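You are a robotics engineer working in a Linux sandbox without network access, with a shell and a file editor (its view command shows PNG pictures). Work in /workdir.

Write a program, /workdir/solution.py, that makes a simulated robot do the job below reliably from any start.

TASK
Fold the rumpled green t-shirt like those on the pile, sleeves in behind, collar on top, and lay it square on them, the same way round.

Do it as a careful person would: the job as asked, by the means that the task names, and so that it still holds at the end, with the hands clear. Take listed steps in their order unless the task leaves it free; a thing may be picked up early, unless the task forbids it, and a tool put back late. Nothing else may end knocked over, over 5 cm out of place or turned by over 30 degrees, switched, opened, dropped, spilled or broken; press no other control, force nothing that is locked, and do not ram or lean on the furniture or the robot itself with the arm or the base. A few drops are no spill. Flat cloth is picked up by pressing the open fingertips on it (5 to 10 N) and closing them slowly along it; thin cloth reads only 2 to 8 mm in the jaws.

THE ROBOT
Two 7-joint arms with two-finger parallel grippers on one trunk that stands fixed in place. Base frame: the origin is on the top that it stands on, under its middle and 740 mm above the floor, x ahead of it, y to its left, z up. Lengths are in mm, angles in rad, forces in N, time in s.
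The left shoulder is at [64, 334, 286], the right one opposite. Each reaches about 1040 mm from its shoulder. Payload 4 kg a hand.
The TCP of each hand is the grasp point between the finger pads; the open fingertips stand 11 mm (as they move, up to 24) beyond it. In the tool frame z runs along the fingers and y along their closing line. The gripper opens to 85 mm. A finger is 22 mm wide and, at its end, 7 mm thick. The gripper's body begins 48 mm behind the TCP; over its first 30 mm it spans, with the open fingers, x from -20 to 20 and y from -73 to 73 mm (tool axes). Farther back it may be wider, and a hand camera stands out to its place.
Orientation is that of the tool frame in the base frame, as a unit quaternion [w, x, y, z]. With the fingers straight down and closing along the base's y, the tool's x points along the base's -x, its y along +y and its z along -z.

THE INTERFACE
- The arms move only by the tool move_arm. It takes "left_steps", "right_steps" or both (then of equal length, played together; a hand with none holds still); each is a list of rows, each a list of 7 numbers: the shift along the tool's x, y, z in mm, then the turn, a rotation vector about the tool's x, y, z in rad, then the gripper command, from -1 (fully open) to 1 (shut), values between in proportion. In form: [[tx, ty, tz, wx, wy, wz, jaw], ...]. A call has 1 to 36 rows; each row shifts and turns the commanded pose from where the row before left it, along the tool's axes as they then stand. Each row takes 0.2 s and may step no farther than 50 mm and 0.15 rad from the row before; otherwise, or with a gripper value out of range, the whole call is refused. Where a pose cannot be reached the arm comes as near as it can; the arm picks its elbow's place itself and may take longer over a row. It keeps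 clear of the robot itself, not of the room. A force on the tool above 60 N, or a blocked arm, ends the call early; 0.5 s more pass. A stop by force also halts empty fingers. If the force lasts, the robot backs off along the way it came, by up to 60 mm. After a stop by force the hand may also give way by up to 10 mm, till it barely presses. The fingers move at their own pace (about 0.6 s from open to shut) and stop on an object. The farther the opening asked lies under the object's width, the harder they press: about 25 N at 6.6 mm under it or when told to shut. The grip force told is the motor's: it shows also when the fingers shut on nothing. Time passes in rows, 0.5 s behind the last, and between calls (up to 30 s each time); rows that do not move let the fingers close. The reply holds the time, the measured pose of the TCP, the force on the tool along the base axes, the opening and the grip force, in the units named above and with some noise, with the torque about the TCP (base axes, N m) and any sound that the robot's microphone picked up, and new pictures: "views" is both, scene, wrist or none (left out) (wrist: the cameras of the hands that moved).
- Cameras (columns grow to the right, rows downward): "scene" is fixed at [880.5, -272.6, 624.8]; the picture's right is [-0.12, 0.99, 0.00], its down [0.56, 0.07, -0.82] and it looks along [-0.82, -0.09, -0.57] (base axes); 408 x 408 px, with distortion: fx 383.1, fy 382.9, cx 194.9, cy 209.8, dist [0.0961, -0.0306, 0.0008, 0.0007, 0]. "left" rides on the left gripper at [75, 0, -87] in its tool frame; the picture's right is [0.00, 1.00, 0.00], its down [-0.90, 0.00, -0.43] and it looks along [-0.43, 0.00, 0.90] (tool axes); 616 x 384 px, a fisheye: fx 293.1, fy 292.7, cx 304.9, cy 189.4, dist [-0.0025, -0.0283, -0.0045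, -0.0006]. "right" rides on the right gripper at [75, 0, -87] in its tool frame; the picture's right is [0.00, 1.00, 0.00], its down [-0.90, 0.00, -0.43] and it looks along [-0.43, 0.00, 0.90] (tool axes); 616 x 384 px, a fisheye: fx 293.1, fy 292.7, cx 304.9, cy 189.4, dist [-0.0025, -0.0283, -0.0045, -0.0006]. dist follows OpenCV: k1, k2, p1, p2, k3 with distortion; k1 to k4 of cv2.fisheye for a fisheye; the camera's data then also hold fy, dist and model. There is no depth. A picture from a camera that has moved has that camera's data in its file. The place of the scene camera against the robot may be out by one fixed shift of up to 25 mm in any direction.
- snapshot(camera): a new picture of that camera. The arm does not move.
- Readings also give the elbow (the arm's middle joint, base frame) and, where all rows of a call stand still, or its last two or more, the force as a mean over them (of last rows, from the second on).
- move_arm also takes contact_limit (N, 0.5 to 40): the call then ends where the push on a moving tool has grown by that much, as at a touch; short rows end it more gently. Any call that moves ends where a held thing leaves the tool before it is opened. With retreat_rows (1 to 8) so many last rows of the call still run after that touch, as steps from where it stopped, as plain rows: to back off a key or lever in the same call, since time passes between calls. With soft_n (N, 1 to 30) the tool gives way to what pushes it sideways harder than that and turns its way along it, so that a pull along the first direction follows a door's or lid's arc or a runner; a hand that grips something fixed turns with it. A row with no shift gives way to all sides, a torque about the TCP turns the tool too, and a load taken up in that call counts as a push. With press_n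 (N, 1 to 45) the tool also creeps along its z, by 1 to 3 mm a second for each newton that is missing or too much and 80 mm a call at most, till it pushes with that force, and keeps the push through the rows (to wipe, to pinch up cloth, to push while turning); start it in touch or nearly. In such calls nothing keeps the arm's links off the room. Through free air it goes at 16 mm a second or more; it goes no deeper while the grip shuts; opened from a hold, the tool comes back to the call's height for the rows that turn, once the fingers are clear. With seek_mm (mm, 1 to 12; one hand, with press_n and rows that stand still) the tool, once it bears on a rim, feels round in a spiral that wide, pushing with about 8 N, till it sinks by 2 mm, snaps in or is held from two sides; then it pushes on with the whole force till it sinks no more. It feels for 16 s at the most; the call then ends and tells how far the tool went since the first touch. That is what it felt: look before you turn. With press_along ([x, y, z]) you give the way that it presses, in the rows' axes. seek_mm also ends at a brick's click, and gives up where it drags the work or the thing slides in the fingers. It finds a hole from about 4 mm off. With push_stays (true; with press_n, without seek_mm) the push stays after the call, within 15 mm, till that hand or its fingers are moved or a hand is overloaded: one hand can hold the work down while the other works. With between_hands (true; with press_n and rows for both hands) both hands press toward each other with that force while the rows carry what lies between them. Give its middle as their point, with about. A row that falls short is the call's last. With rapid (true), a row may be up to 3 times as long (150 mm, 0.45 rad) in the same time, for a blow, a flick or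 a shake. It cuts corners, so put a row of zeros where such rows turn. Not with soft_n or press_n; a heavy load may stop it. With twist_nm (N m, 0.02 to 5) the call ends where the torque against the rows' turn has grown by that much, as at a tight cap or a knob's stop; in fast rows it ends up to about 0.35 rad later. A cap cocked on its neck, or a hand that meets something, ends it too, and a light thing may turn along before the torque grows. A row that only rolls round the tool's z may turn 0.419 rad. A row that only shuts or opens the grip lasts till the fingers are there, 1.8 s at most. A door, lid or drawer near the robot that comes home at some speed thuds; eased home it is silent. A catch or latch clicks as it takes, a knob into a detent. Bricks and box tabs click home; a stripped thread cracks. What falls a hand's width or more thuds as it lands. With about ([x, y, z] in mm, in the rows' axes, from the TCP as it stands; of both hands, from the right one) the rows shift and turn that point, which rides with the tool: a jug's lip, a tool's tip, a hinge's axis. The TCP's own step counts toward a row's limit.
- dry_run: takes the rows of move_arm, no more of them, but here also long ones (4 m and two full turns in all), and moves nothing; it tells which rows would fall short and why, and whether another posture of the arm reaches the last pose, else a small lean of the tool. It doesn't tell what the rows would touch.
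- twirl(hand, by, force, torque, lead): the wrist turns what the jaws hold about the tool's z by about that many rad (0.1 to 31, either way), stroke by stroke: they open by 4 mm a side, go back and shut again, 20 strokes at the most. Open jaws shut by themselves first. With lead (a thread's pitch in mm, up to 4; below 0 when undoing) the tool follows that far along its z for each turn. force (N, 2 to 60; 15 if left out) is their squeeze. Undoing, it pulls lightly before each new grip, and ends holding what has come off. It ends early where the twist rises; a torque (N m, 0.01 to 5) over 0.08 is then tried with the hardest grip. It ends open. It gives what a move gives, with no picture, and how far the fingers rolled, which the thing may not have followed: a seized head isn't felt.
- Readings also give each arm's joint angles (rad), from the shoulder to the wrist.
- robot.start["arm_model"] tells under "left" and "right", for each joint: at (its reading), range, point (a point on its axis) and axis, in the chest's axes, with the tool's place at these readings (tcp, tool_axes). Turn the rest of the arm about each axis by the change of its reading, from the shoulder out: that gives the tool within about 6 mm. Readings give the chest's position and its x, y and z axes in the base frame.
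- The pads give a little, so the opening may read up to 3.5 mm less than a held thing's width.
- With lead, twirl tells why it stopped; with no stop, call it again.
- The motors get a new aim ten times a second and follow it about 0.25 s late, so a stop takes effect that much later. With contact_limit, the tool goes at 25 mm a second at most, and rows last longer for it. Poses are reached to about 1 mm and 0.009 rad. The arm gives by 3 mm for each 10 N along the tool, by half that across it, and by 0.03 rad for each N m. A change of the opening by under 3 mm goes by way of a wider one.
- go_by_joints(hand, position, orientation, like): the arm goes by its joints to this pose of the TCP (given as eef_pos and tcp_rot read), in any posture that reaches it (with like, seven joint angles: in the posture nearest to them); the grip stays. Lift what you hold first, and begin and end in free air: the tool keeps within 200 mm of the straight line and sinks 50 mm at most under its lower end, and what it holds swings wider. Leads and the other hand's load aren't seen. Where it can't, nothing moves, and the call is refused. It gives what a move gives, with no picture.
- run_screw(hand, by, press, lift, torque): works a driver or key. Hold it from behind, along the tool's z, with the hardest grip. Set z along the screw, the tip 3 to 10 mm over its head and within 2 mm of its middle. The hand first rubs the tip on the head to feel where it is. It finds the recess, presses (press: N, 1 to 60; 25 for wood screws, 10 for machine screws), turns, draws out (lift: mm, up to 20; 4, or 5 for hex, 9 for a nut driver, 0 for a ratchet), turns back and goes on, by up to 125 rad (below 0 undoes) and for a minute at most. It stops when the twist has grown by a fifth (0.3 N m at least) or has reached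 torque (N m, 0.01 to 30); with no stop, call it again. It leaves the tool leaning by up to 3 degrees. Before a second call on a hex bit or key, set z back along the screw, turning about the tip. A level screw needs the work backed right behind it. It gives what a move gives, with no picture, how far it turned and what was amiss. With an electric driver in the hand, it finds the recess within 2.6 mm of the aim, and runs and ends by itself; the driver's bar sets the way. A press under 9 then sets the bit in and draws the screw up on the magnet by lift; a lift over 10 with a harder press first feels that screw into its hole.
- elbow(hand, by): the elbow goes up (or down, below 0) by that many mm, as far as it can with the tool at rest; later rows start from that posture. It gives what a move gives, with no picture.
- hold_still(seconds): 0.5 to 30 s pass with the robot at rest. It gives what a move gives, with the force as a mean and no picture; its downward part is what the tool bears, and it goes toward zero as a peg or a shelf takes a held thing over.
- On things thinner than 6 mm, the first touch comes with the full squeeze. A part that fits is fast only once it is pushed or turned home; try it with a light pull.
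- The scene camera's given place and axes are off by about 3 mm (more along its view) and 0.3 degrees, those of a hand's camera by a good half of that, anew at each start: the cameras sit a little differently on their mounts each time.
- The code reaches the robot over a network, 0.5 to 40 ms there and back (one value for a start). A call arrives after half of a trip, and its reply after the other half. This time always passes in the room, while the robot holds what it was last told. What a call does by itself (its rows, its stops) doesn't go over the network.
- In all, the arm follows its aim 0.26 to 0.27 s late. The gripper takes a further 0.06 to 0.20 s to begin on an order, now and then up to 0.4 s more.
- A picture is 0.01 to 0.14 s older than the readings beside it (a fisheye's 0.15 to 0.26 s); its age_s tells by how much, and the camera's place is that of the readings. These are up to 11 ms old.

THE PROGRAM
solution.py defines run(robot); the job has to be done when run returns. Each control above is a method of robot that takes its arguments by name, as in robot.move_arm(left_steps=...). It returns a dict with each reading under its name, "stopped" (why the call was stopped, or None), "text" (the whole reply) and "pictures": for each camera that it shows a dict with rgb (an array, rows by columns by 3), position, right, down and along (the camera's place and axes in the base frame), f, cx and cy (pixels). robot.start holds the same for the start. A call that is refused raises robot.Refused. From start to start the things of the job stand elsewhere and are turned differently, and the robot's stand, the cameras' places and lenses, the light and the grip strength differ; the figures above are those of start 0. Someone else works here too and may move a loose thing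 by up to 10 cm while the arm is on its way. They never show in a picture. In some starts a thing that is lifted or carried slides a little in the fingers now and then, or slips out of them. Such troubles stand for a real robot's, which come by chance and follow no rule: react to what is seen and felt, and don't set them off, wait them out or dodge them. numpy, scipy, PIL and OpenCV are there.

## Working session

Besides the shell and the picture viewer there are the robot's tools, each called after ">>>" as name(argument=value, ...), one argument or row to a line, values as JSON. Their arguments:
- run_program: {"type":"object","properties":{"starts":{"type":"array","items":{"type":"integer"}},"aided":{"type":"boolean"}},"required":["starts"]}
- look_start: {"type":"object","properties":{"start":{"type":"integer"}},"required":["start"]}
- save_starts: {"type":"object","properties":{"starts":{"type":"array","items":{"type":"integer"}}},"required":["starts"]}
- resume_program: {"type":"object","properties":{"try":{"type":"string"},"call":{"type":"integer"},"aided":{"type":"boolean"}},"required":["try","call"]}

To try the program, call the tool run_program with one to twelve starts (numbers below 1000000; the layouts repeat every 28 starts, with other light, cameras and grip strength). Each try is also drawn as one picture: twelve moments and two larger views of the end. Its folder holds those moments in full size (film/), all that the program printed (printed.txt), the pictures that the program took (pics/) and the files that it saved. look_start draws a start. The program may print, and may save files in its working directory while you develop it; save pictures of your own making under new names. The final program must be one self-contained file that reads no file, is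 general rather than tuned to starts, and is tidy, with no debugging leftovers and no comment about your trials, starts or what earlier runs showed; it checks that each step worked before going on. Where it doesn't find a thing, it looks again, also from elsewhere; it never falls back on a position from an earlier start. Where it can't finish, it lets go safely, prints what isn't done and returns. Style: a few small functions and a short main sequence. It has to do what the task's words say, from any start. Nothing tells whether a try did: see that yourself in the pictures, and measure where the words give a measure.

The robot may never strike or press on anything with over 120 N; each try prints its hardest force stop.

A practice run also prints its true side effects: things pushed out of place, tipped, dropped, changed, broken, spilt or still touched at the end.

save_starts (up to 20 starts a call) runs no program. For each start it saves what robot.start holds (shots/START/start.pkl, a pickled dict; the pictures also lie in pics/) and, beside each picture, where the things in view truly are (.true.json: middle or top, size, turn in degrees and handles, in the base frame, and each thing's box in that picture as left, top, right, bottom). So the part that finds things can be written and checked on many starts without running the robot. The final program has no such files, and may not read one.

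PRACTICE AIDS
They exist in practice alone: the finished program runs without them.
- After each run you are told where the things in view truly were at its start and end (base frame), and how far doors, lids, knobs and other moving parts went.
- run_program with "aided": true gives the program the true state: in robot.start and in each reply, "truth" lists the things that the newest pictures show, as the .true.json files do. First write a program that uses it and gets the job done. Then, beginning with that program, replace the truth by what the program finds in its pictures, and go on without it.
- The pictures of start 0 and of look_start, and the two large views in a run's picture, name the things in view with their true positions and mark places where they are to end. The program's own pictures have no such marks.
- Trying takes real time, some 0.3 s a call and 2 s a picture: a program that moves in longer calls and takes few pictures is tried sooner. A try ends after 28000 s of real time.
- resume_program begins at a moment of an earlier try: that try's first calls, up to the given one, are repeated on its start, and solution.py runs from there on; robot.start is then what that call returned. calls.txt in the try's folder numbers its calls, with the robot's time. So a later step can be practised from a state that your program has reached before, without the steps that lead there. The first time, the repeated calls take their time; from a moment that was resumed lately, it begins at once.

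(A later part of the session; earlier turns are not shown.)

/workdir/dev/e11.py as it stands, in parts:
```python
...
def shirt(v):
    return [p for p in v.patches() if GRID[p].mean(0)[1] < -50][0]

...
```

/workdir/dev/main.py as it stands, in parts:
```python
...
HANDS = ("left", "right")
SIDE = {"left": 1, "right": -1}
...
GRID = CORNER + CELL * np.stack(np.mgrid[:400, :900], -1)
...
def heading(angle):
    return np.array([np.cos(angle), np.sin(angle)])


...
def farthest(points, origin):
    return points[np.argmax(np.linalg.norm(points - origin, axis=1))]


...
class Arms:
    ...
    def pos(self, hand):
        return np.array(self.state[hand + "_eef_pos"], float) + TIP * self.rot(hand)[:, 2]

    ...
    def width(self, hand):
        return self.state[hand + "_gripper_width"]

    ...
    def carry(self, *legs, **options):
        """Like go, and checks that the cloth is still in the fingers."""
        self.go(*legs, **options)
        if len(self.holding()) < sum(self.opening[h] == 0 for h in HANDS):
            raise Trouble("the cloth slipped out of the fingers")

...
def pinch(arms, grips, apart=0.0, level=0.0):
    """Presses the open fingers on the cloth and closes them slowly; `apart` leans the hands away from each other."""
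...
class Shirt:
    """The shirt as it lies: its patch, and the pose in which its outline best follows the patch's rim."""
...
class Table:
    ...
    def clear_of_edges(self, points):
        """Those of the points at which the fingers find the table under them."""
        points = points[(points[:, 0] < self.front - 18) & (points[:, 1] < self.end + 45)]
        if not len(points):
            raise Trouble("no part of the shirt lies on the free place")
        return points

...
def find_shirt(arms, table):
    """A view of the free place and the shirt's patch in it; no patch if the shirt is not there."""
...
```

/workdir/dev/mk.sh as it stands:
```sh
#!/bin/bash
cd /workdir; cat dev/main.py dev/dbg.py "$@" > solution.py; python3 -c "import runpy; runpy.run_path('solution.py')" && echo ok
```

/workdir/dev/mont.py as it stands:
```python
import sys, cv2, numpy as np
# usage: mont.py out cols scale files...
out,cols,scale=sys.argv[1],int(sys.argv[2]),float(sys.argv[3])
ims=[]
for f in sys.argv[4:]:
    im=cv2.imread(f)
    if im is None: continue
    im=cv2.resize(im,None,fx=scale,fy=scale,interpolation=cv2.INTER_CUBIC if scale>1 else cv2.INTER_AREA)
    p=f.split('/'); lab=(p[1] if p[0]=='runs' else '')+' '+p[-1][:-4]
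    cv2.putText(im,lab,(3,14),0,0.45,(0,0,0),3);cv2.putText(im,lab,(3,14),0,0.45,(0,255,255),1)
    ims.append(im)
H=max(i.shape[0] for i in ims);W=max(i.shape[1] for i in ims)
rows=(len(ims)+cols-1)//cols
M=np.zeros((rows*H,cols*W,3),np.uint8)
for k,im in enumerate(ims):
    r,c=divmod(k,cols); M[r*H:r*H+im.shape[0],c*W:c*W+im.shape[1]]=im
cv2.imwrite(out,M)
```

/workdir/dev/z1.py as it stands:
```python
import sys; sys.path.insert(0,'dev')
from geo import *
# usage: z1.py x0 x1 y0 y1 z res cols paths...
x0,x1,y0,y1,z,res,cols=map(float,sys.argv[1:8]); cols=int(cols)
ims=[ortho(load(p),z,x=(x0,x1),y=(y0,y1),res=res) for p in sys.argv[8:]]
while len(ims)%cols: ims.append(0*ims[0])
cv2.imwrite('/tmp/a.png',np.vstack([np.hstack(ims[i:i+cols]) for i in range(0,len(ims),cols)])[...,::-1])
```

View /tmp/a.png

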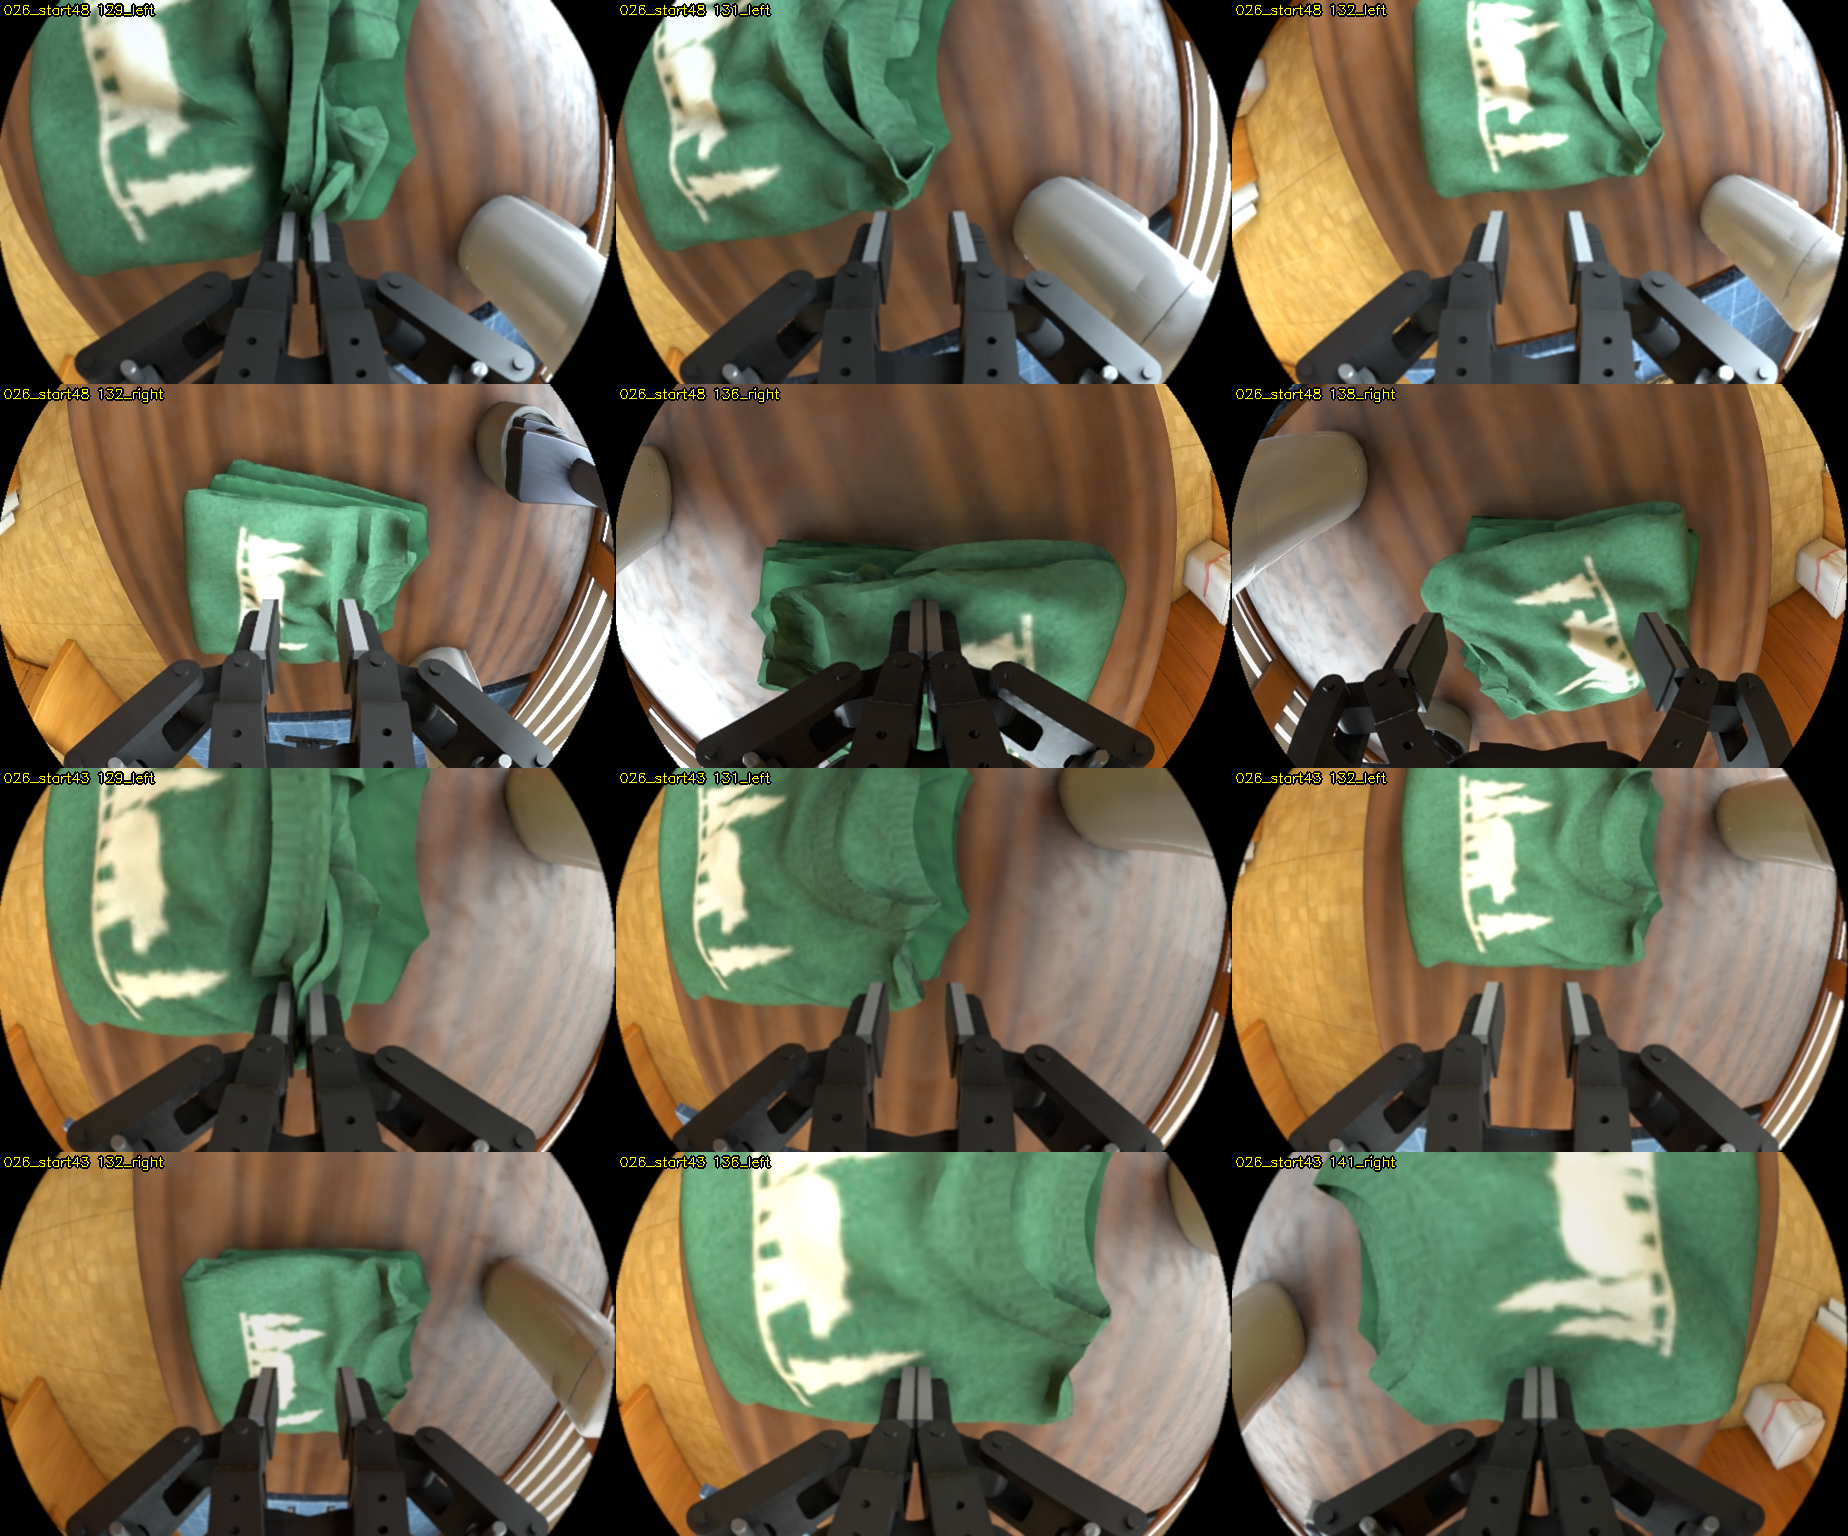

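```bash
cd /workdir && python3 dev/mont.py /tmp/b.png 3 1.0 runs/026_start48/pics/{125_left,126_left,127_left,125_right,126_right,127_right,128_left,128_right,129_right}.png; python3 dev/z1.py 80 420 -40 300 58 0.8 4 runs/026_start48/pics/{120_left,132_right,132_left,146_left}; ls runs/026_start48/pics | grep left.png | tail -16 | tr '\n' ' '
```

```text
116_left.png 119_left.png 123_left.png 124_left.png 125_left.png 126_left.png 127_left.png 128_left.png 129_left.png 130_left.png 131_left.png 132_left.png 141_left.png 146_left.png 147_left.png 148_left.png Traceback (most recent call last):
  File "/workdir/dev/z1.py", line 5, in <module>
    ims=[ortho(load(p),z,x=(x0,x1),y=(y0,y1),res=res) for p in sys.argv[8:]]
               ~~~~^^^
  File "/workdir/dev/geo.py", line 3, in load
    c=json.load(open(path+'.json'))
                ~~~~^^^^^^^^^^^^^^
FileNotFoundError: [Errno 2] No such file or directory: 'runs/026_start48/pics/120_left.json'
```

View /tmp/b.png

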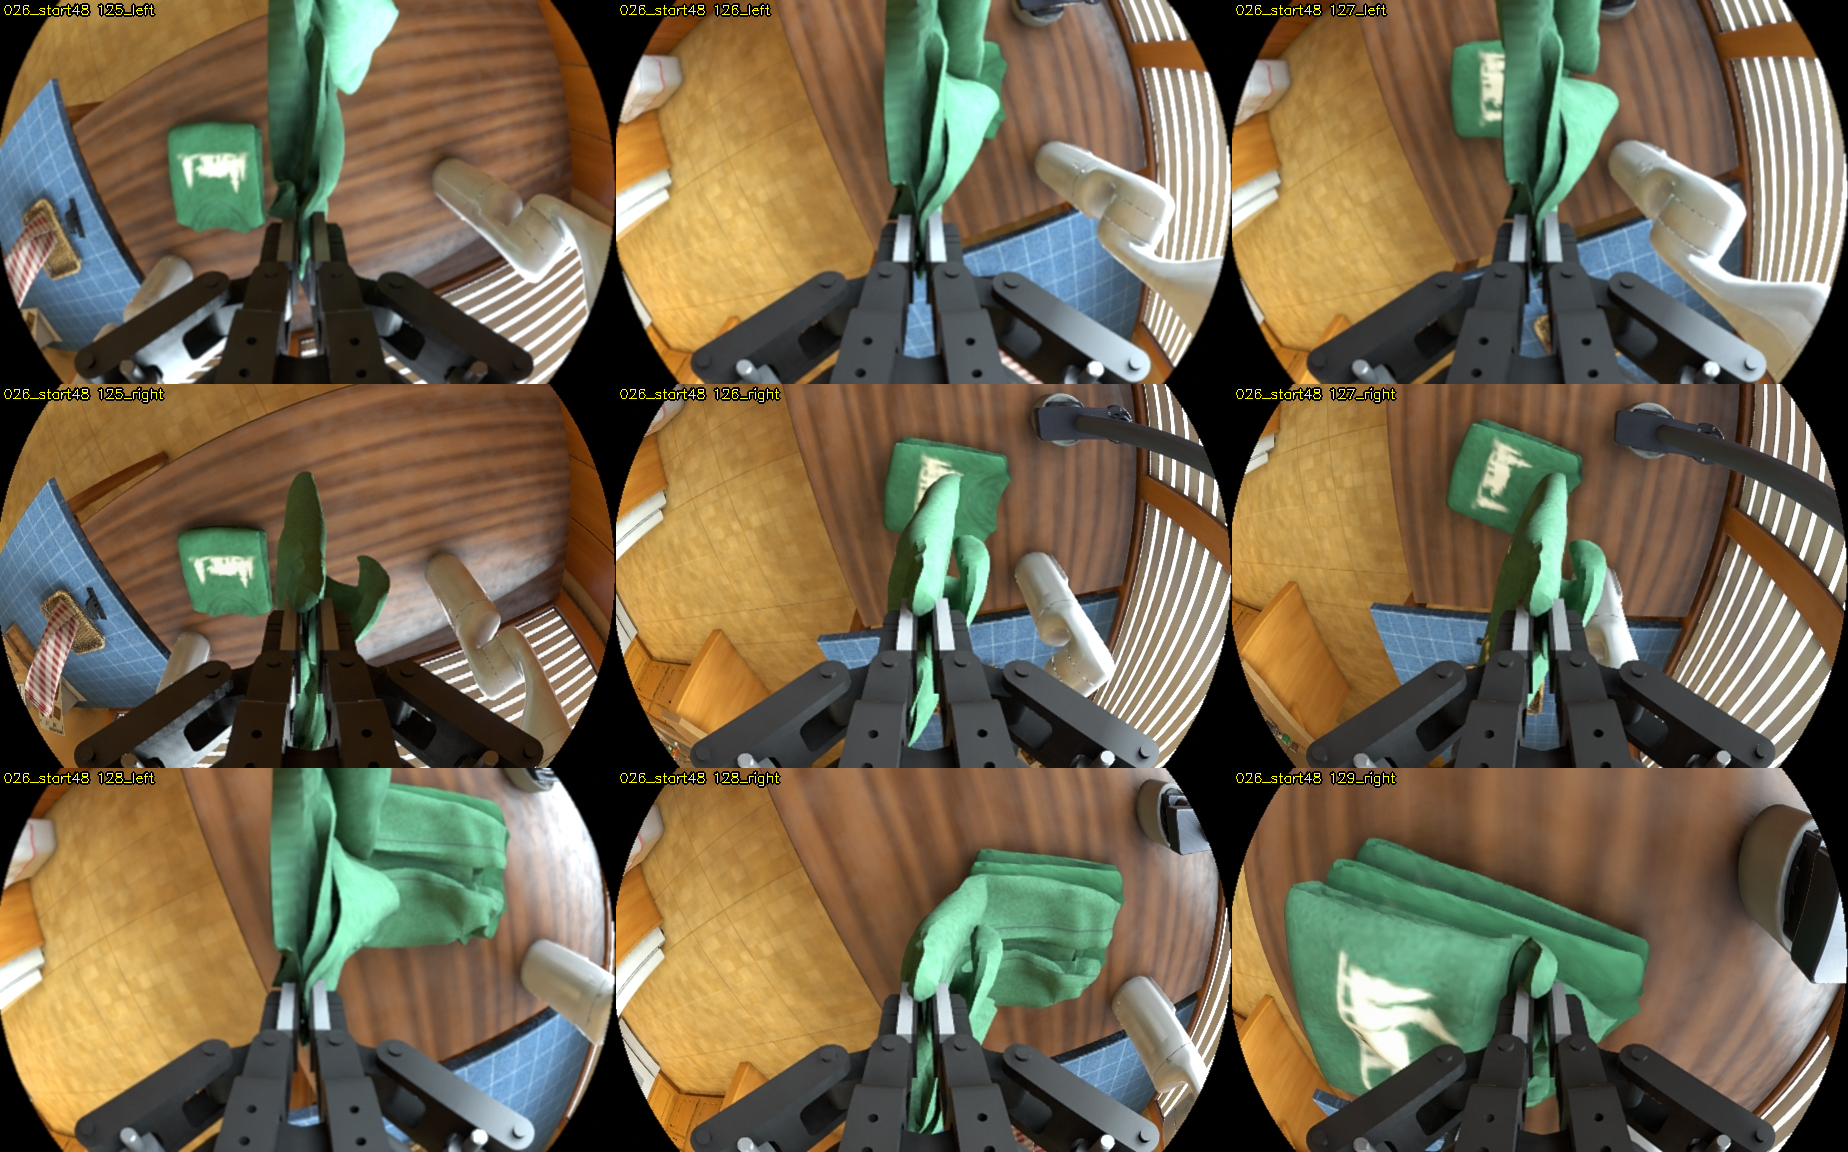

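View /tmp/a.png

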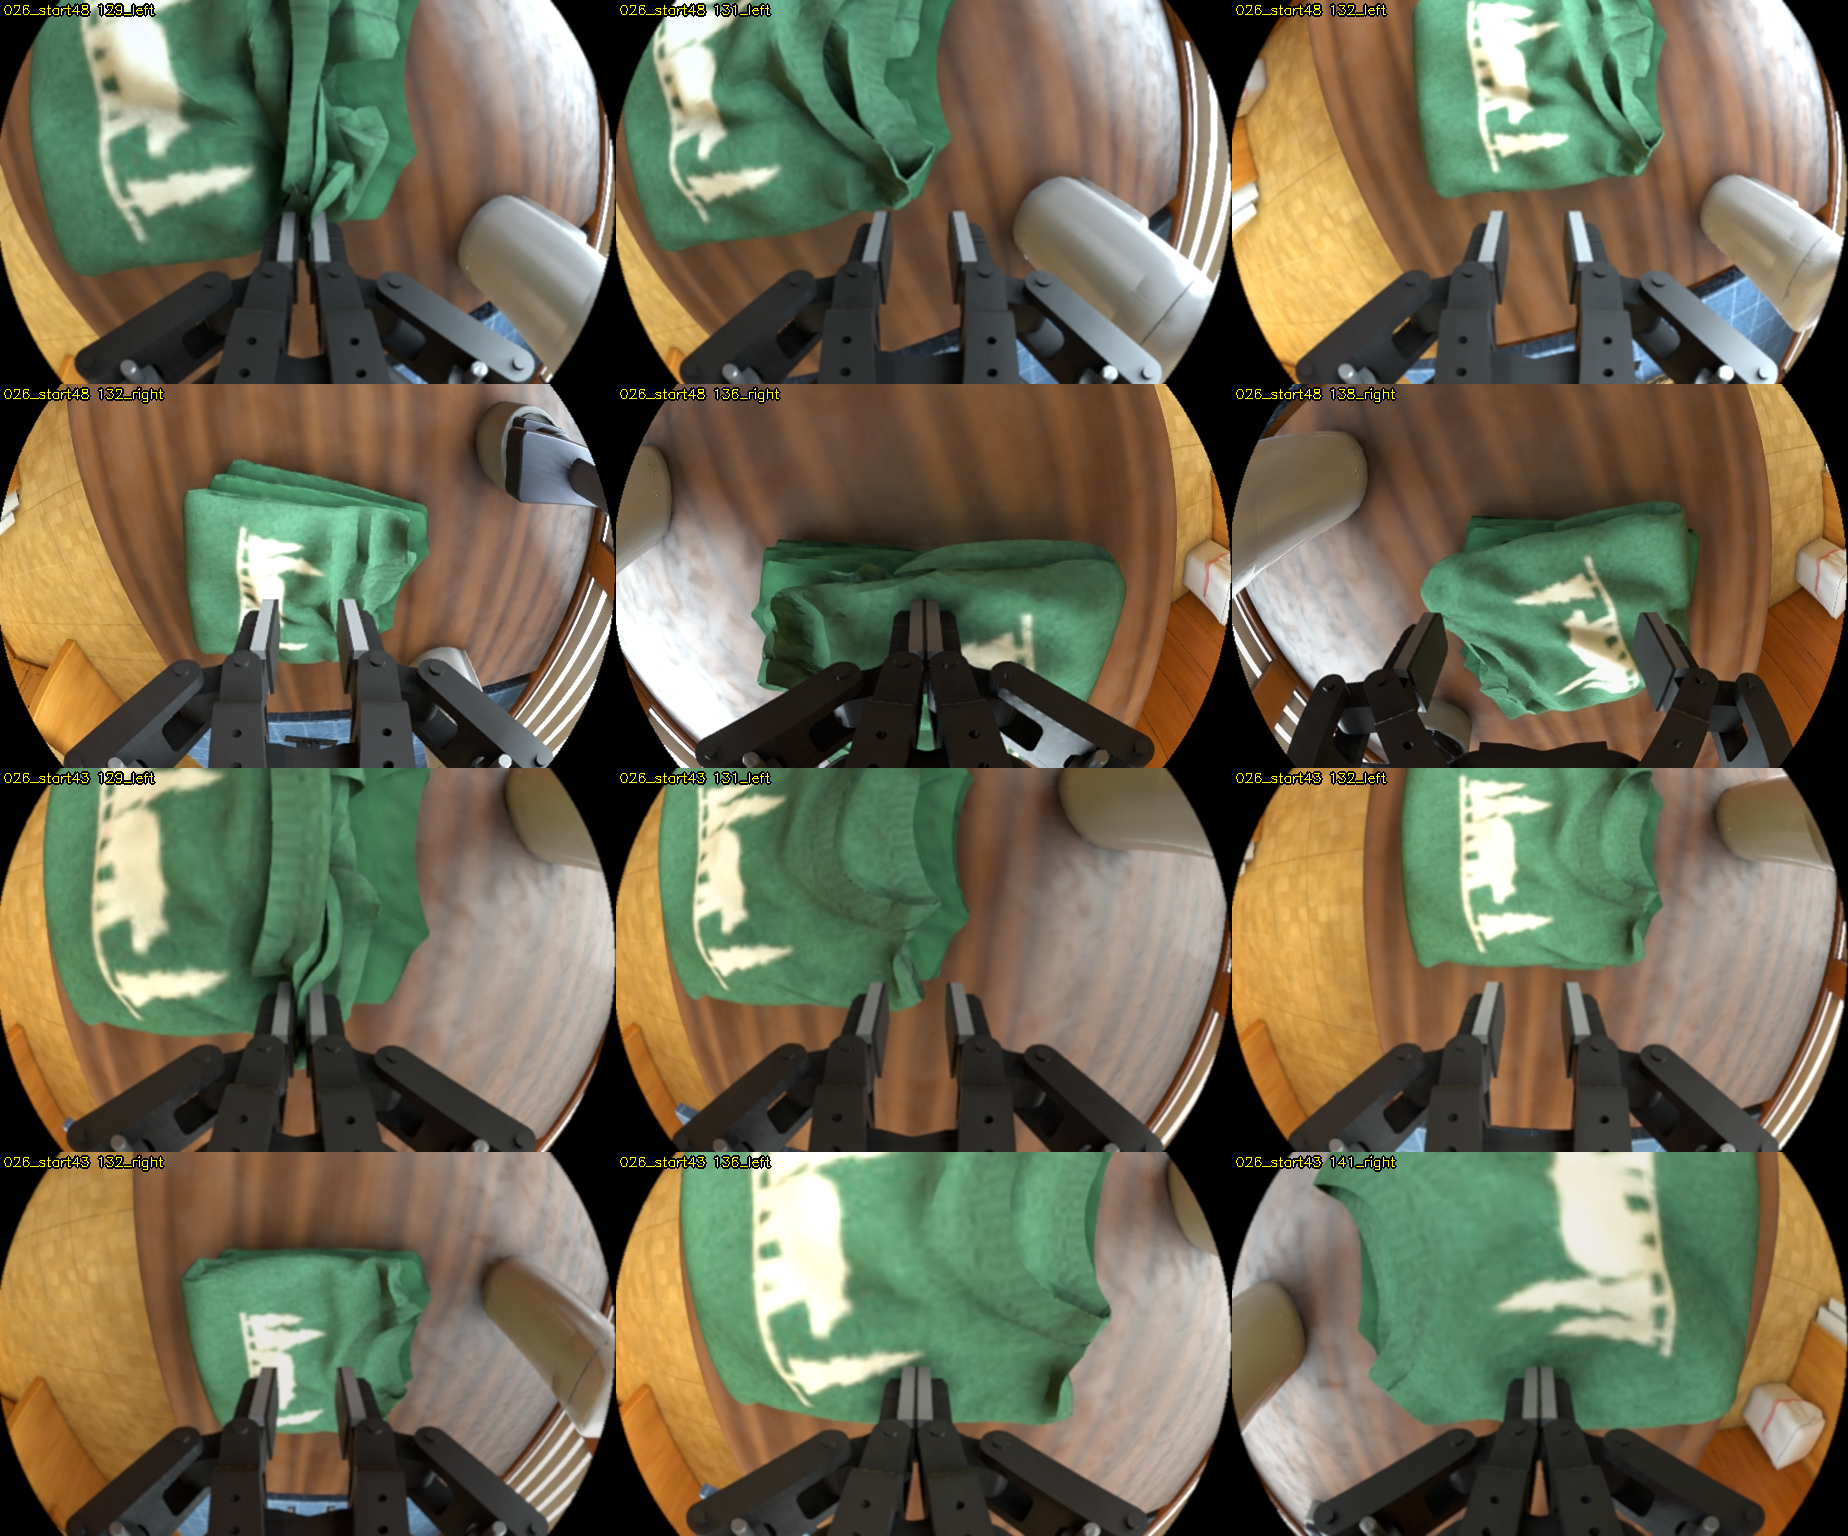

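```bash
cd /workdir && python3 dev/z1.py 80 420 -40 300 50 0.75 4 runs/026_start48/pics/{119_left,128_right,128_left,129_right,132_right,132_left,138_right,146_left}; cp /tmp/a.png /tmp/b.png; python3 dev/z1.py 130 470 236 576 50 0.75 4 runs/026_start43/pics/{119_left,128_right,128_left,129_right,132_right,132_left,143_right,146_left}; python3 -c "
import cv2,numpy as np
cv2.imwrite('/tmp/a.png',np.vstack([cv2.imread('/tmp/b.png'),cv2.imread('/tmp/a.png')]))"
```

```text
Traceback (most recent call last):
  File "/workdir/dev/z1.py", line 5, in <module>
    ims=[ortho(load(p),z,x=(x0,x1),y=(y0,y1),res=res) for p in sys.argv[8:]]
               ~~~~^^^
  File "/workdir/dev/geo.py", line 3, in load
    c=json.load(open(path+'.json'))
                ~~~~^^^^^^^^^^^^^^
FileNotFoundError: [Errno 2] No such file or directory: 'runs/026_start43/pics/119_left.json'
```

View /tmp/a.png

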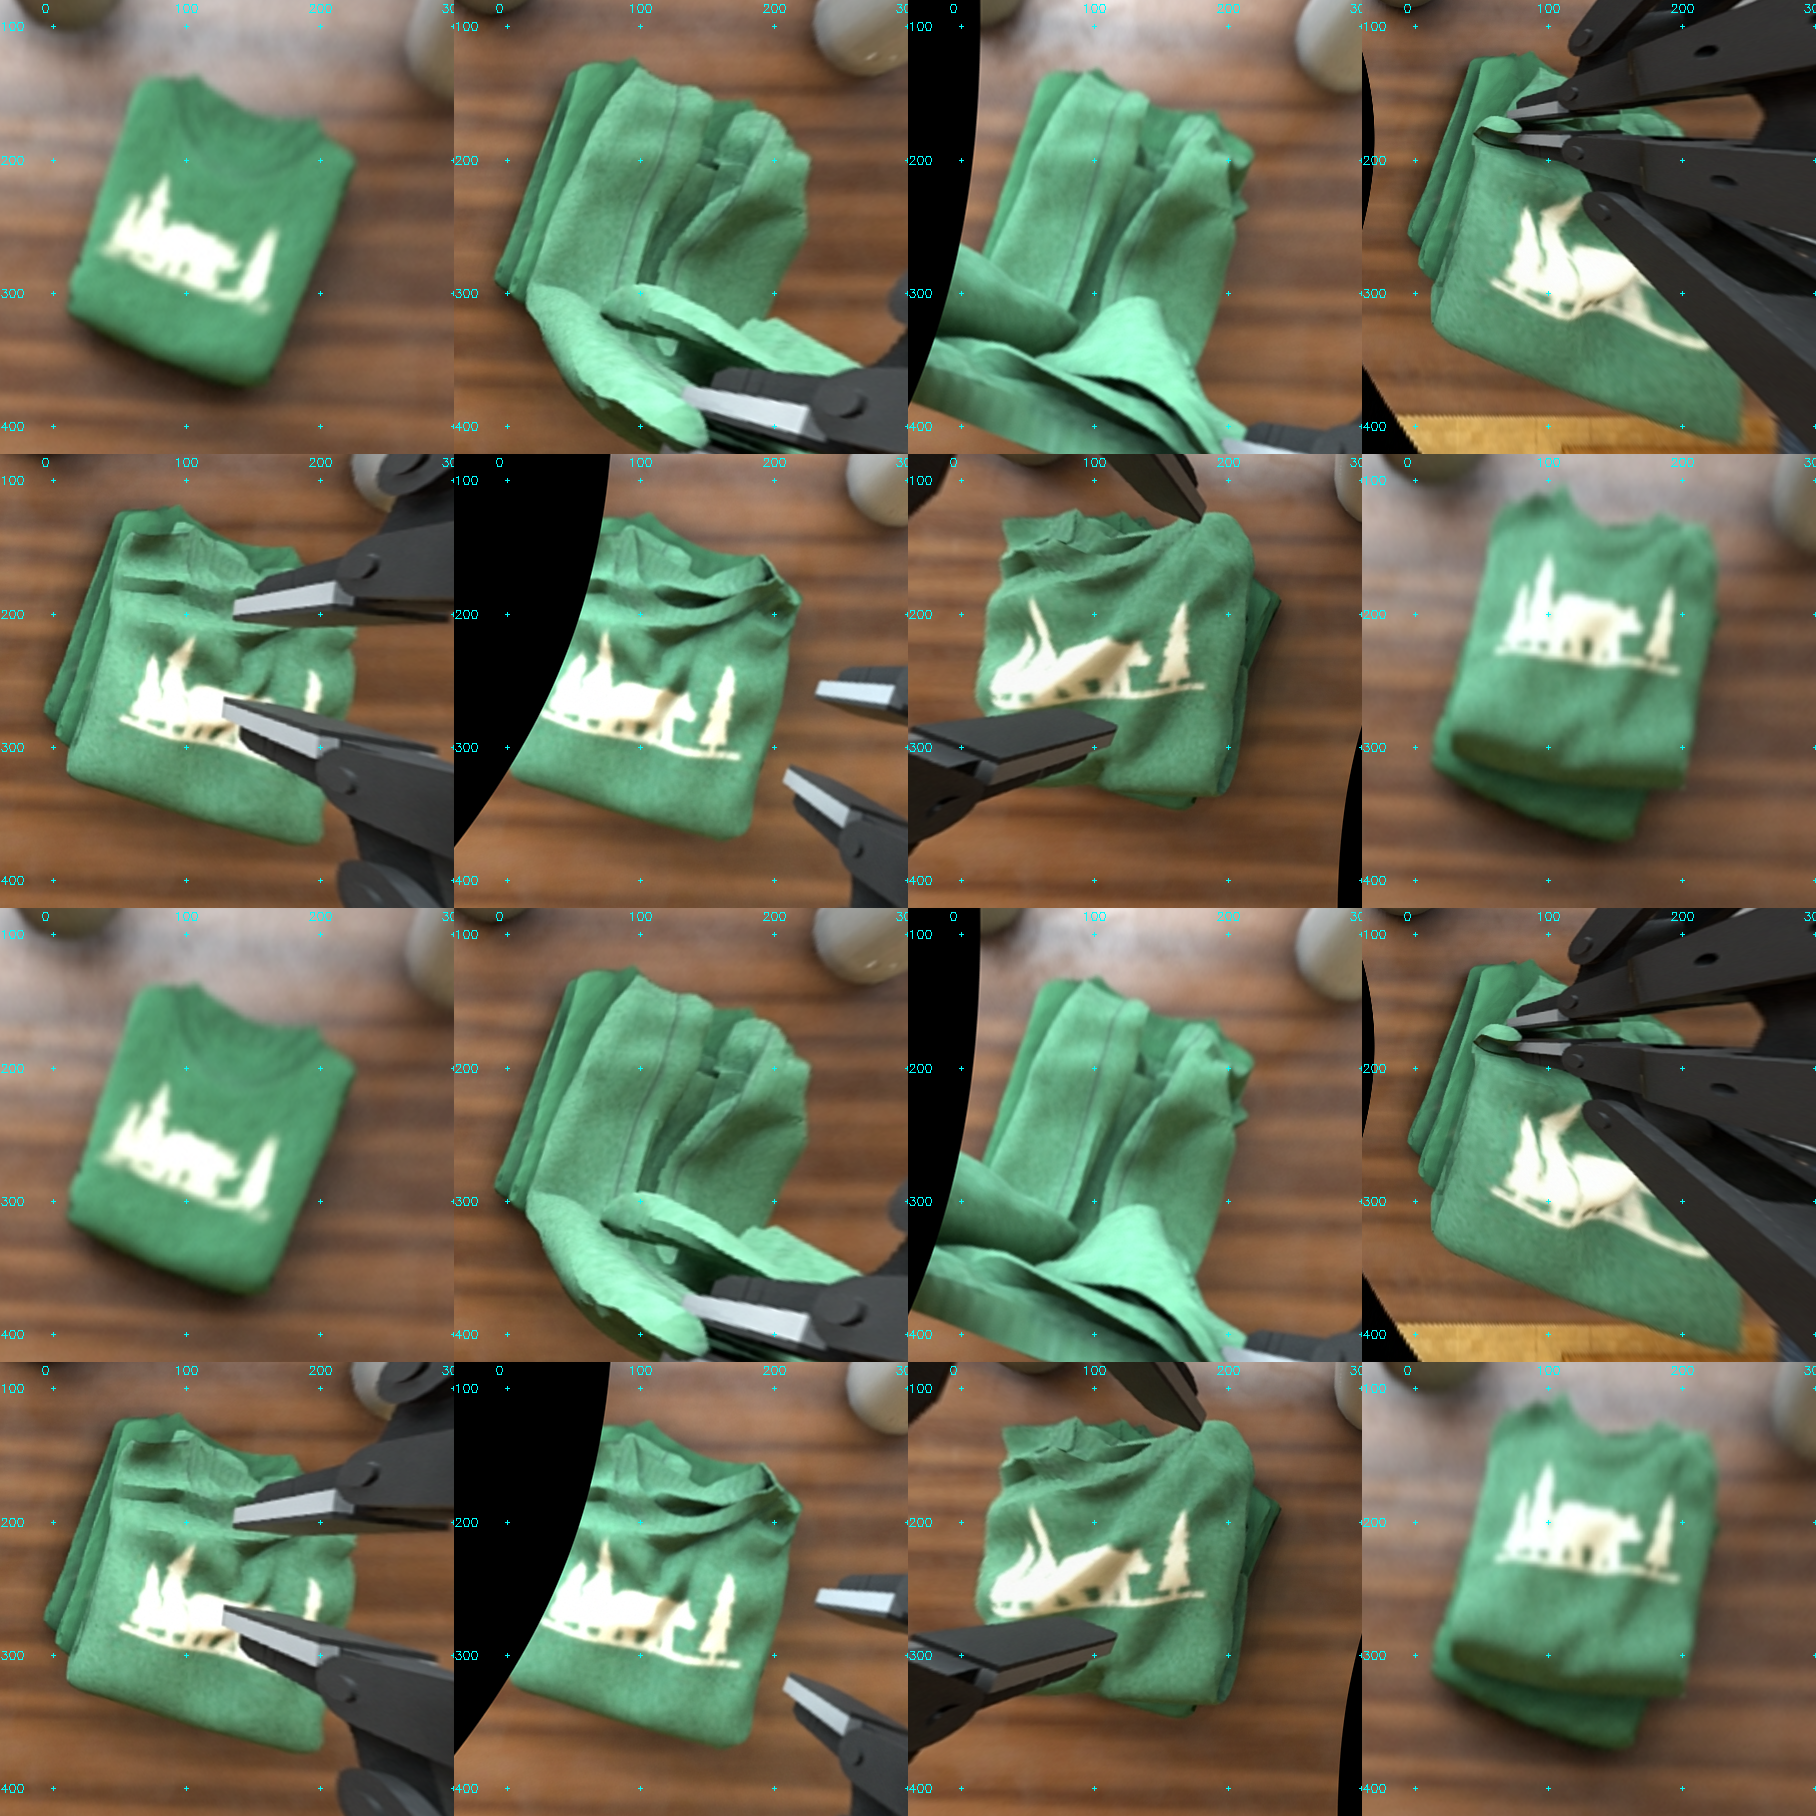

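```bash
cd /workdir && cat > dev/sh1.py <<'E'

def next_step(arms, table, tried, troubles):
    view, patch = find_shirt(arms, table); shirt = Shirt(view, patch, 0)
    if not tried: return drag_out, shirt, GRID[patch].mean(0) - 30 * heading(1.6)
    if len(tried) == 1: return open2, shirt
    raise SystemExit
def open2(arms, table, shirt):
    points = table.clear_of_edges(shirt.rim)
    corner = farthest(points, (table.front - 180, table.end))
    pinch(arms, {"left": shirt.corner(farthest(points, corner), 38), "right": shirt.corner(corner, 38)})
    y = table.y
    span = np.linalg.norm(arms.pos("left") - arms.pos("right")) - 10
    def both(x, z, skew=0, slack=0):
        return {h: ((x + s * skew / 2, y + s * (span - slack) / 2, z),) for h, s in zip(HANDS, (1, -1))}
    x = table.front - 30
    arms.carry({h: (arms.pos(h) + (10, -4 * SIDE[h], 100),) for h in HANDS}, both(x, 380))
    span += 200
    arms.carry({**both(x, 380), "step": 3}, contact_limit=2)
    span = np.linalg.norm(arms.pos("left") - arms.pos("right")) - 4
    print('span', span)
    arms.carry(both(x, 380, 0, 50), *({**both(x + d, 380, 0, 50), "step": 140} for d in (60, -60, 60, -60, 60, -60, 0)), both(x, 380), hold=2, rapid=True, views='scene')
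    print('A', arms.width('left'), arms.width('right'))
    arms.carry(both(x, 380, 0, 50), *({**both(x + d, 380, 0, 50), "step": 140} for d in (65, 65, -65, -65, 65, 65, -65, -65, 65, 65, 0)), both(x, 380), hold=2, rapid=True, views='scene')
    print('B', arms.width('left'), arms.width('right'))
    arms.carry(both(x, 380, 0, 200), *({**both(x, 380 + d, 0, 200), "step": 140} for d in (60, -70, 60, -70, 60, -70, 0)), both(x, 380), hold=2, rapid=True, views='scene')
    print('C', arms.width('left'), arms.width('right'))
    raise SystemExit
_run2 = run
def run(robot):
    try: _run2(robot)
    except SystemExit: pass
E
dev/mk.sh dev/sh1.py
```

```text
ok
```

>>> run_program(
  starts=[37,40,44,59],
)

```text
start 37: the program ran to its end; ended at 86 s after 28 calls; force stops 0; side effects: bear tee is still touched; picture: runs/027_start37/film.png
truly, at the start (base frame, mm): green t-shirt middle [355.0, -183.0, 26.0]
truly, at the end (base frame, mm): green t-shirt middle [466.0, -79.0, 345.0]
[4] v01_pile [285.  503.6] out 18.9 [192.3 221.2] print [312.1 508.7] 3464
[7] v02_shirt0 35k miss 16.7/28/21 ang 284 print 0 r(280,-108) w4.7
[19] v03_shirt0 63k miss 15.0/18/40 ang 0 print 0 l(315,211) w3.3 r(322,-174) w3.7
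span 436.1456113948773
A 3.3 3.7
B 3.3 3.7
C 3.3 3.7

start 40: the program ran to its end; ended at 91 s after 28 calls; force stops 0; side effects: bear tee is still touched; picture: runs/027_start40/film.png
truly, at the start (base frame, mm): green t-shirt middle [280.0, -474.0, 26.0]; folded green t-shirt middle [276.0, 144.0, 31.0], turned 65.0 degrees; folded green t-shirt middle [267.0, 140.0, 10.0], turned 62.0 degrees
truly, at the end (base frame, mm): green t-shirt middle [468.0, -311.0, 346.0]
[4] v01_pile [286. 141.] out -26.6 [196.8 220.9] print [300.7 120.2] 3944
[7] v02_shirt0 34k miss 16.9/18/40 ang 0 print 0 r(182,-434) w2.9
[19] v03_shirt0 61k miss 15.0/16/40 ang -2 print 0 l(320,-75) w4.3 r(341,-454) w5.9
span 432.33758170491734
A 4.3 5.9
B 4.3 5.9
C 4.3 5.9

start 44: the program ran to its end; ended at 92 s after 28 calls; force stops 0; side effects: bear tee is still touched; picture: runs/027_start44/film.png
truly, at the start (base frame, mm): green t-shirt middle [261.0, -474.0, 26.0]; folded green t-shirt middle [243.0, 130.0, 31.0], turned 104.0 degrees; folded green t-shirt middle [233.0, 118.0, 10.0], turned 102.0 degrees
truly, at the end (base frame, mm): green t-shirt middle [470.0, -333.0, 355.0]
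[4] v01_pile [258.8 125.8] out 13.7 [201.  217.6] print [279.3 129.3] 4012
[7] v02_shirt0 35k miss 17.1/40/40 ang 83 print 0 r(159,-439) w9.4
[19] v03_shirt0 66k miss 14.4/23/40 ang 189 print 0 l(307,-106) w4.1 r(377,-488) w4.3
span 432.44711767789454
A 4.1 4.3
B 4.1 4.3
C 4.1 4.3

start 59: the program ran to its end; ended at 86 s after 28 calls; force stops 0; side effects: bear tee is still touched; picture: runs/027_start59/film.png
truly, at the start (base frame, mm): green t-shirt middle [268.0, -158.0, 26.0]
truly, at the end (base frame, mm): green t-shirt middle [469.0, -85.0, 347.0]
[4] v01_pile [301.7 372.5] out -24.9 [181.3 218.3] print [318.5 353.3] 3828
[7] v02_shirt0 37k miss 16.8/28/21 ang 264 print 0 r(217,-67) w3.4
[19] v03_shirt0 62k miss 15.5/18/40 ang 3 print 0 l(323,160) w3.3 r(355,-230) w4.7
span 448.4992522466777
A 3.3 5.0
B 3.3 5.0
C 3.3 5.0
```

```bash
cd /workdir && python3 dev/mont.py /tmp/a.png 4 1.1 $(for s in 37 40 44 59; do ls runs/027_start$s/pics/*scene.png | tail -4; done) && wc -l dev/main.py && cat dev/sh1.py
```

```text
741 dev/main.py

def next_step(arms, table, tried, troubles):
    view, patch = find_shirt(arms, table); shirt = Shirt(view, patch, 0)
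    if not tried: return drag_out, shirt, GRID[patch].mean(0) - 30 * heading(1.6)
    if len(tried) == 1: return open2, shirt
    raise SystemExit
def open2(arms, table, shirt):
    points = table.clear_of_edges(shirt.rim)
    corner = farthest(points, (table.front - 180, table.end))
    pinch(arms, {"left": shirt.corner(farthest(points, corner), 38), "right": shirt.corner(corner, 38)})
    y = table.y
    span = np.linalg.norm(arms.pos("left") - arms.pos("right")) - 10
    def both(x, z, skew=0, slack=0):
        return {h: ((x + s * skew / 2, y + s * (span - slack) / 2, z),) for h, s in zip(HANDS, (1, -1))}
    x = table.front - 30
    arms.carry({h: (arms.pos(h) + (10, -4 * SIDE[h], 100),) for h in HANDS}, both(x, 380))
    span += 200
    arms.carry({**both(x, 380), "step": 3}, contact_limit=2)
    span = np.linalg.norm(arms.pos("left") - arms.pos("right")) - 4
    print('span', span)
    arms.carry(both(x, 380, 0, 50), *({**both(x + d, 380, 0, 50), "step": 140} for d in (60, -60, 60, -60, 60, -60, 0)), both(x, 380), hold=2, rapid=True, views='scene')
    print('A', arms.width('left'), arms.width('right'))
    arms.carry(both(x, 380, 0, 50), *({**both(x + d, 380, 0, 50), "step": 140} for d in (65, 65, -65, -65, 65, 65, -65, -65, 65, 65, 0)), both(x, 380), hold=2, rapid=True, views='scene')
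    print('B', arms.width('left'), arms.width('right'))
    arms.carry(both(x, 380, 0, 200), *({**both(x, 380 + d, 0, 200), "step": 140} for d in (60, -70, 60, -70, 60, -70, 0)), both(x, 380), hold=2, rapid=True, views='scene')
    print('C', arms.width('left'), arms.width('right'))
    raise SystemExit
_run2 = run
def run(robot):
    try: _run2(robot)
    except SystemExit: pass
```

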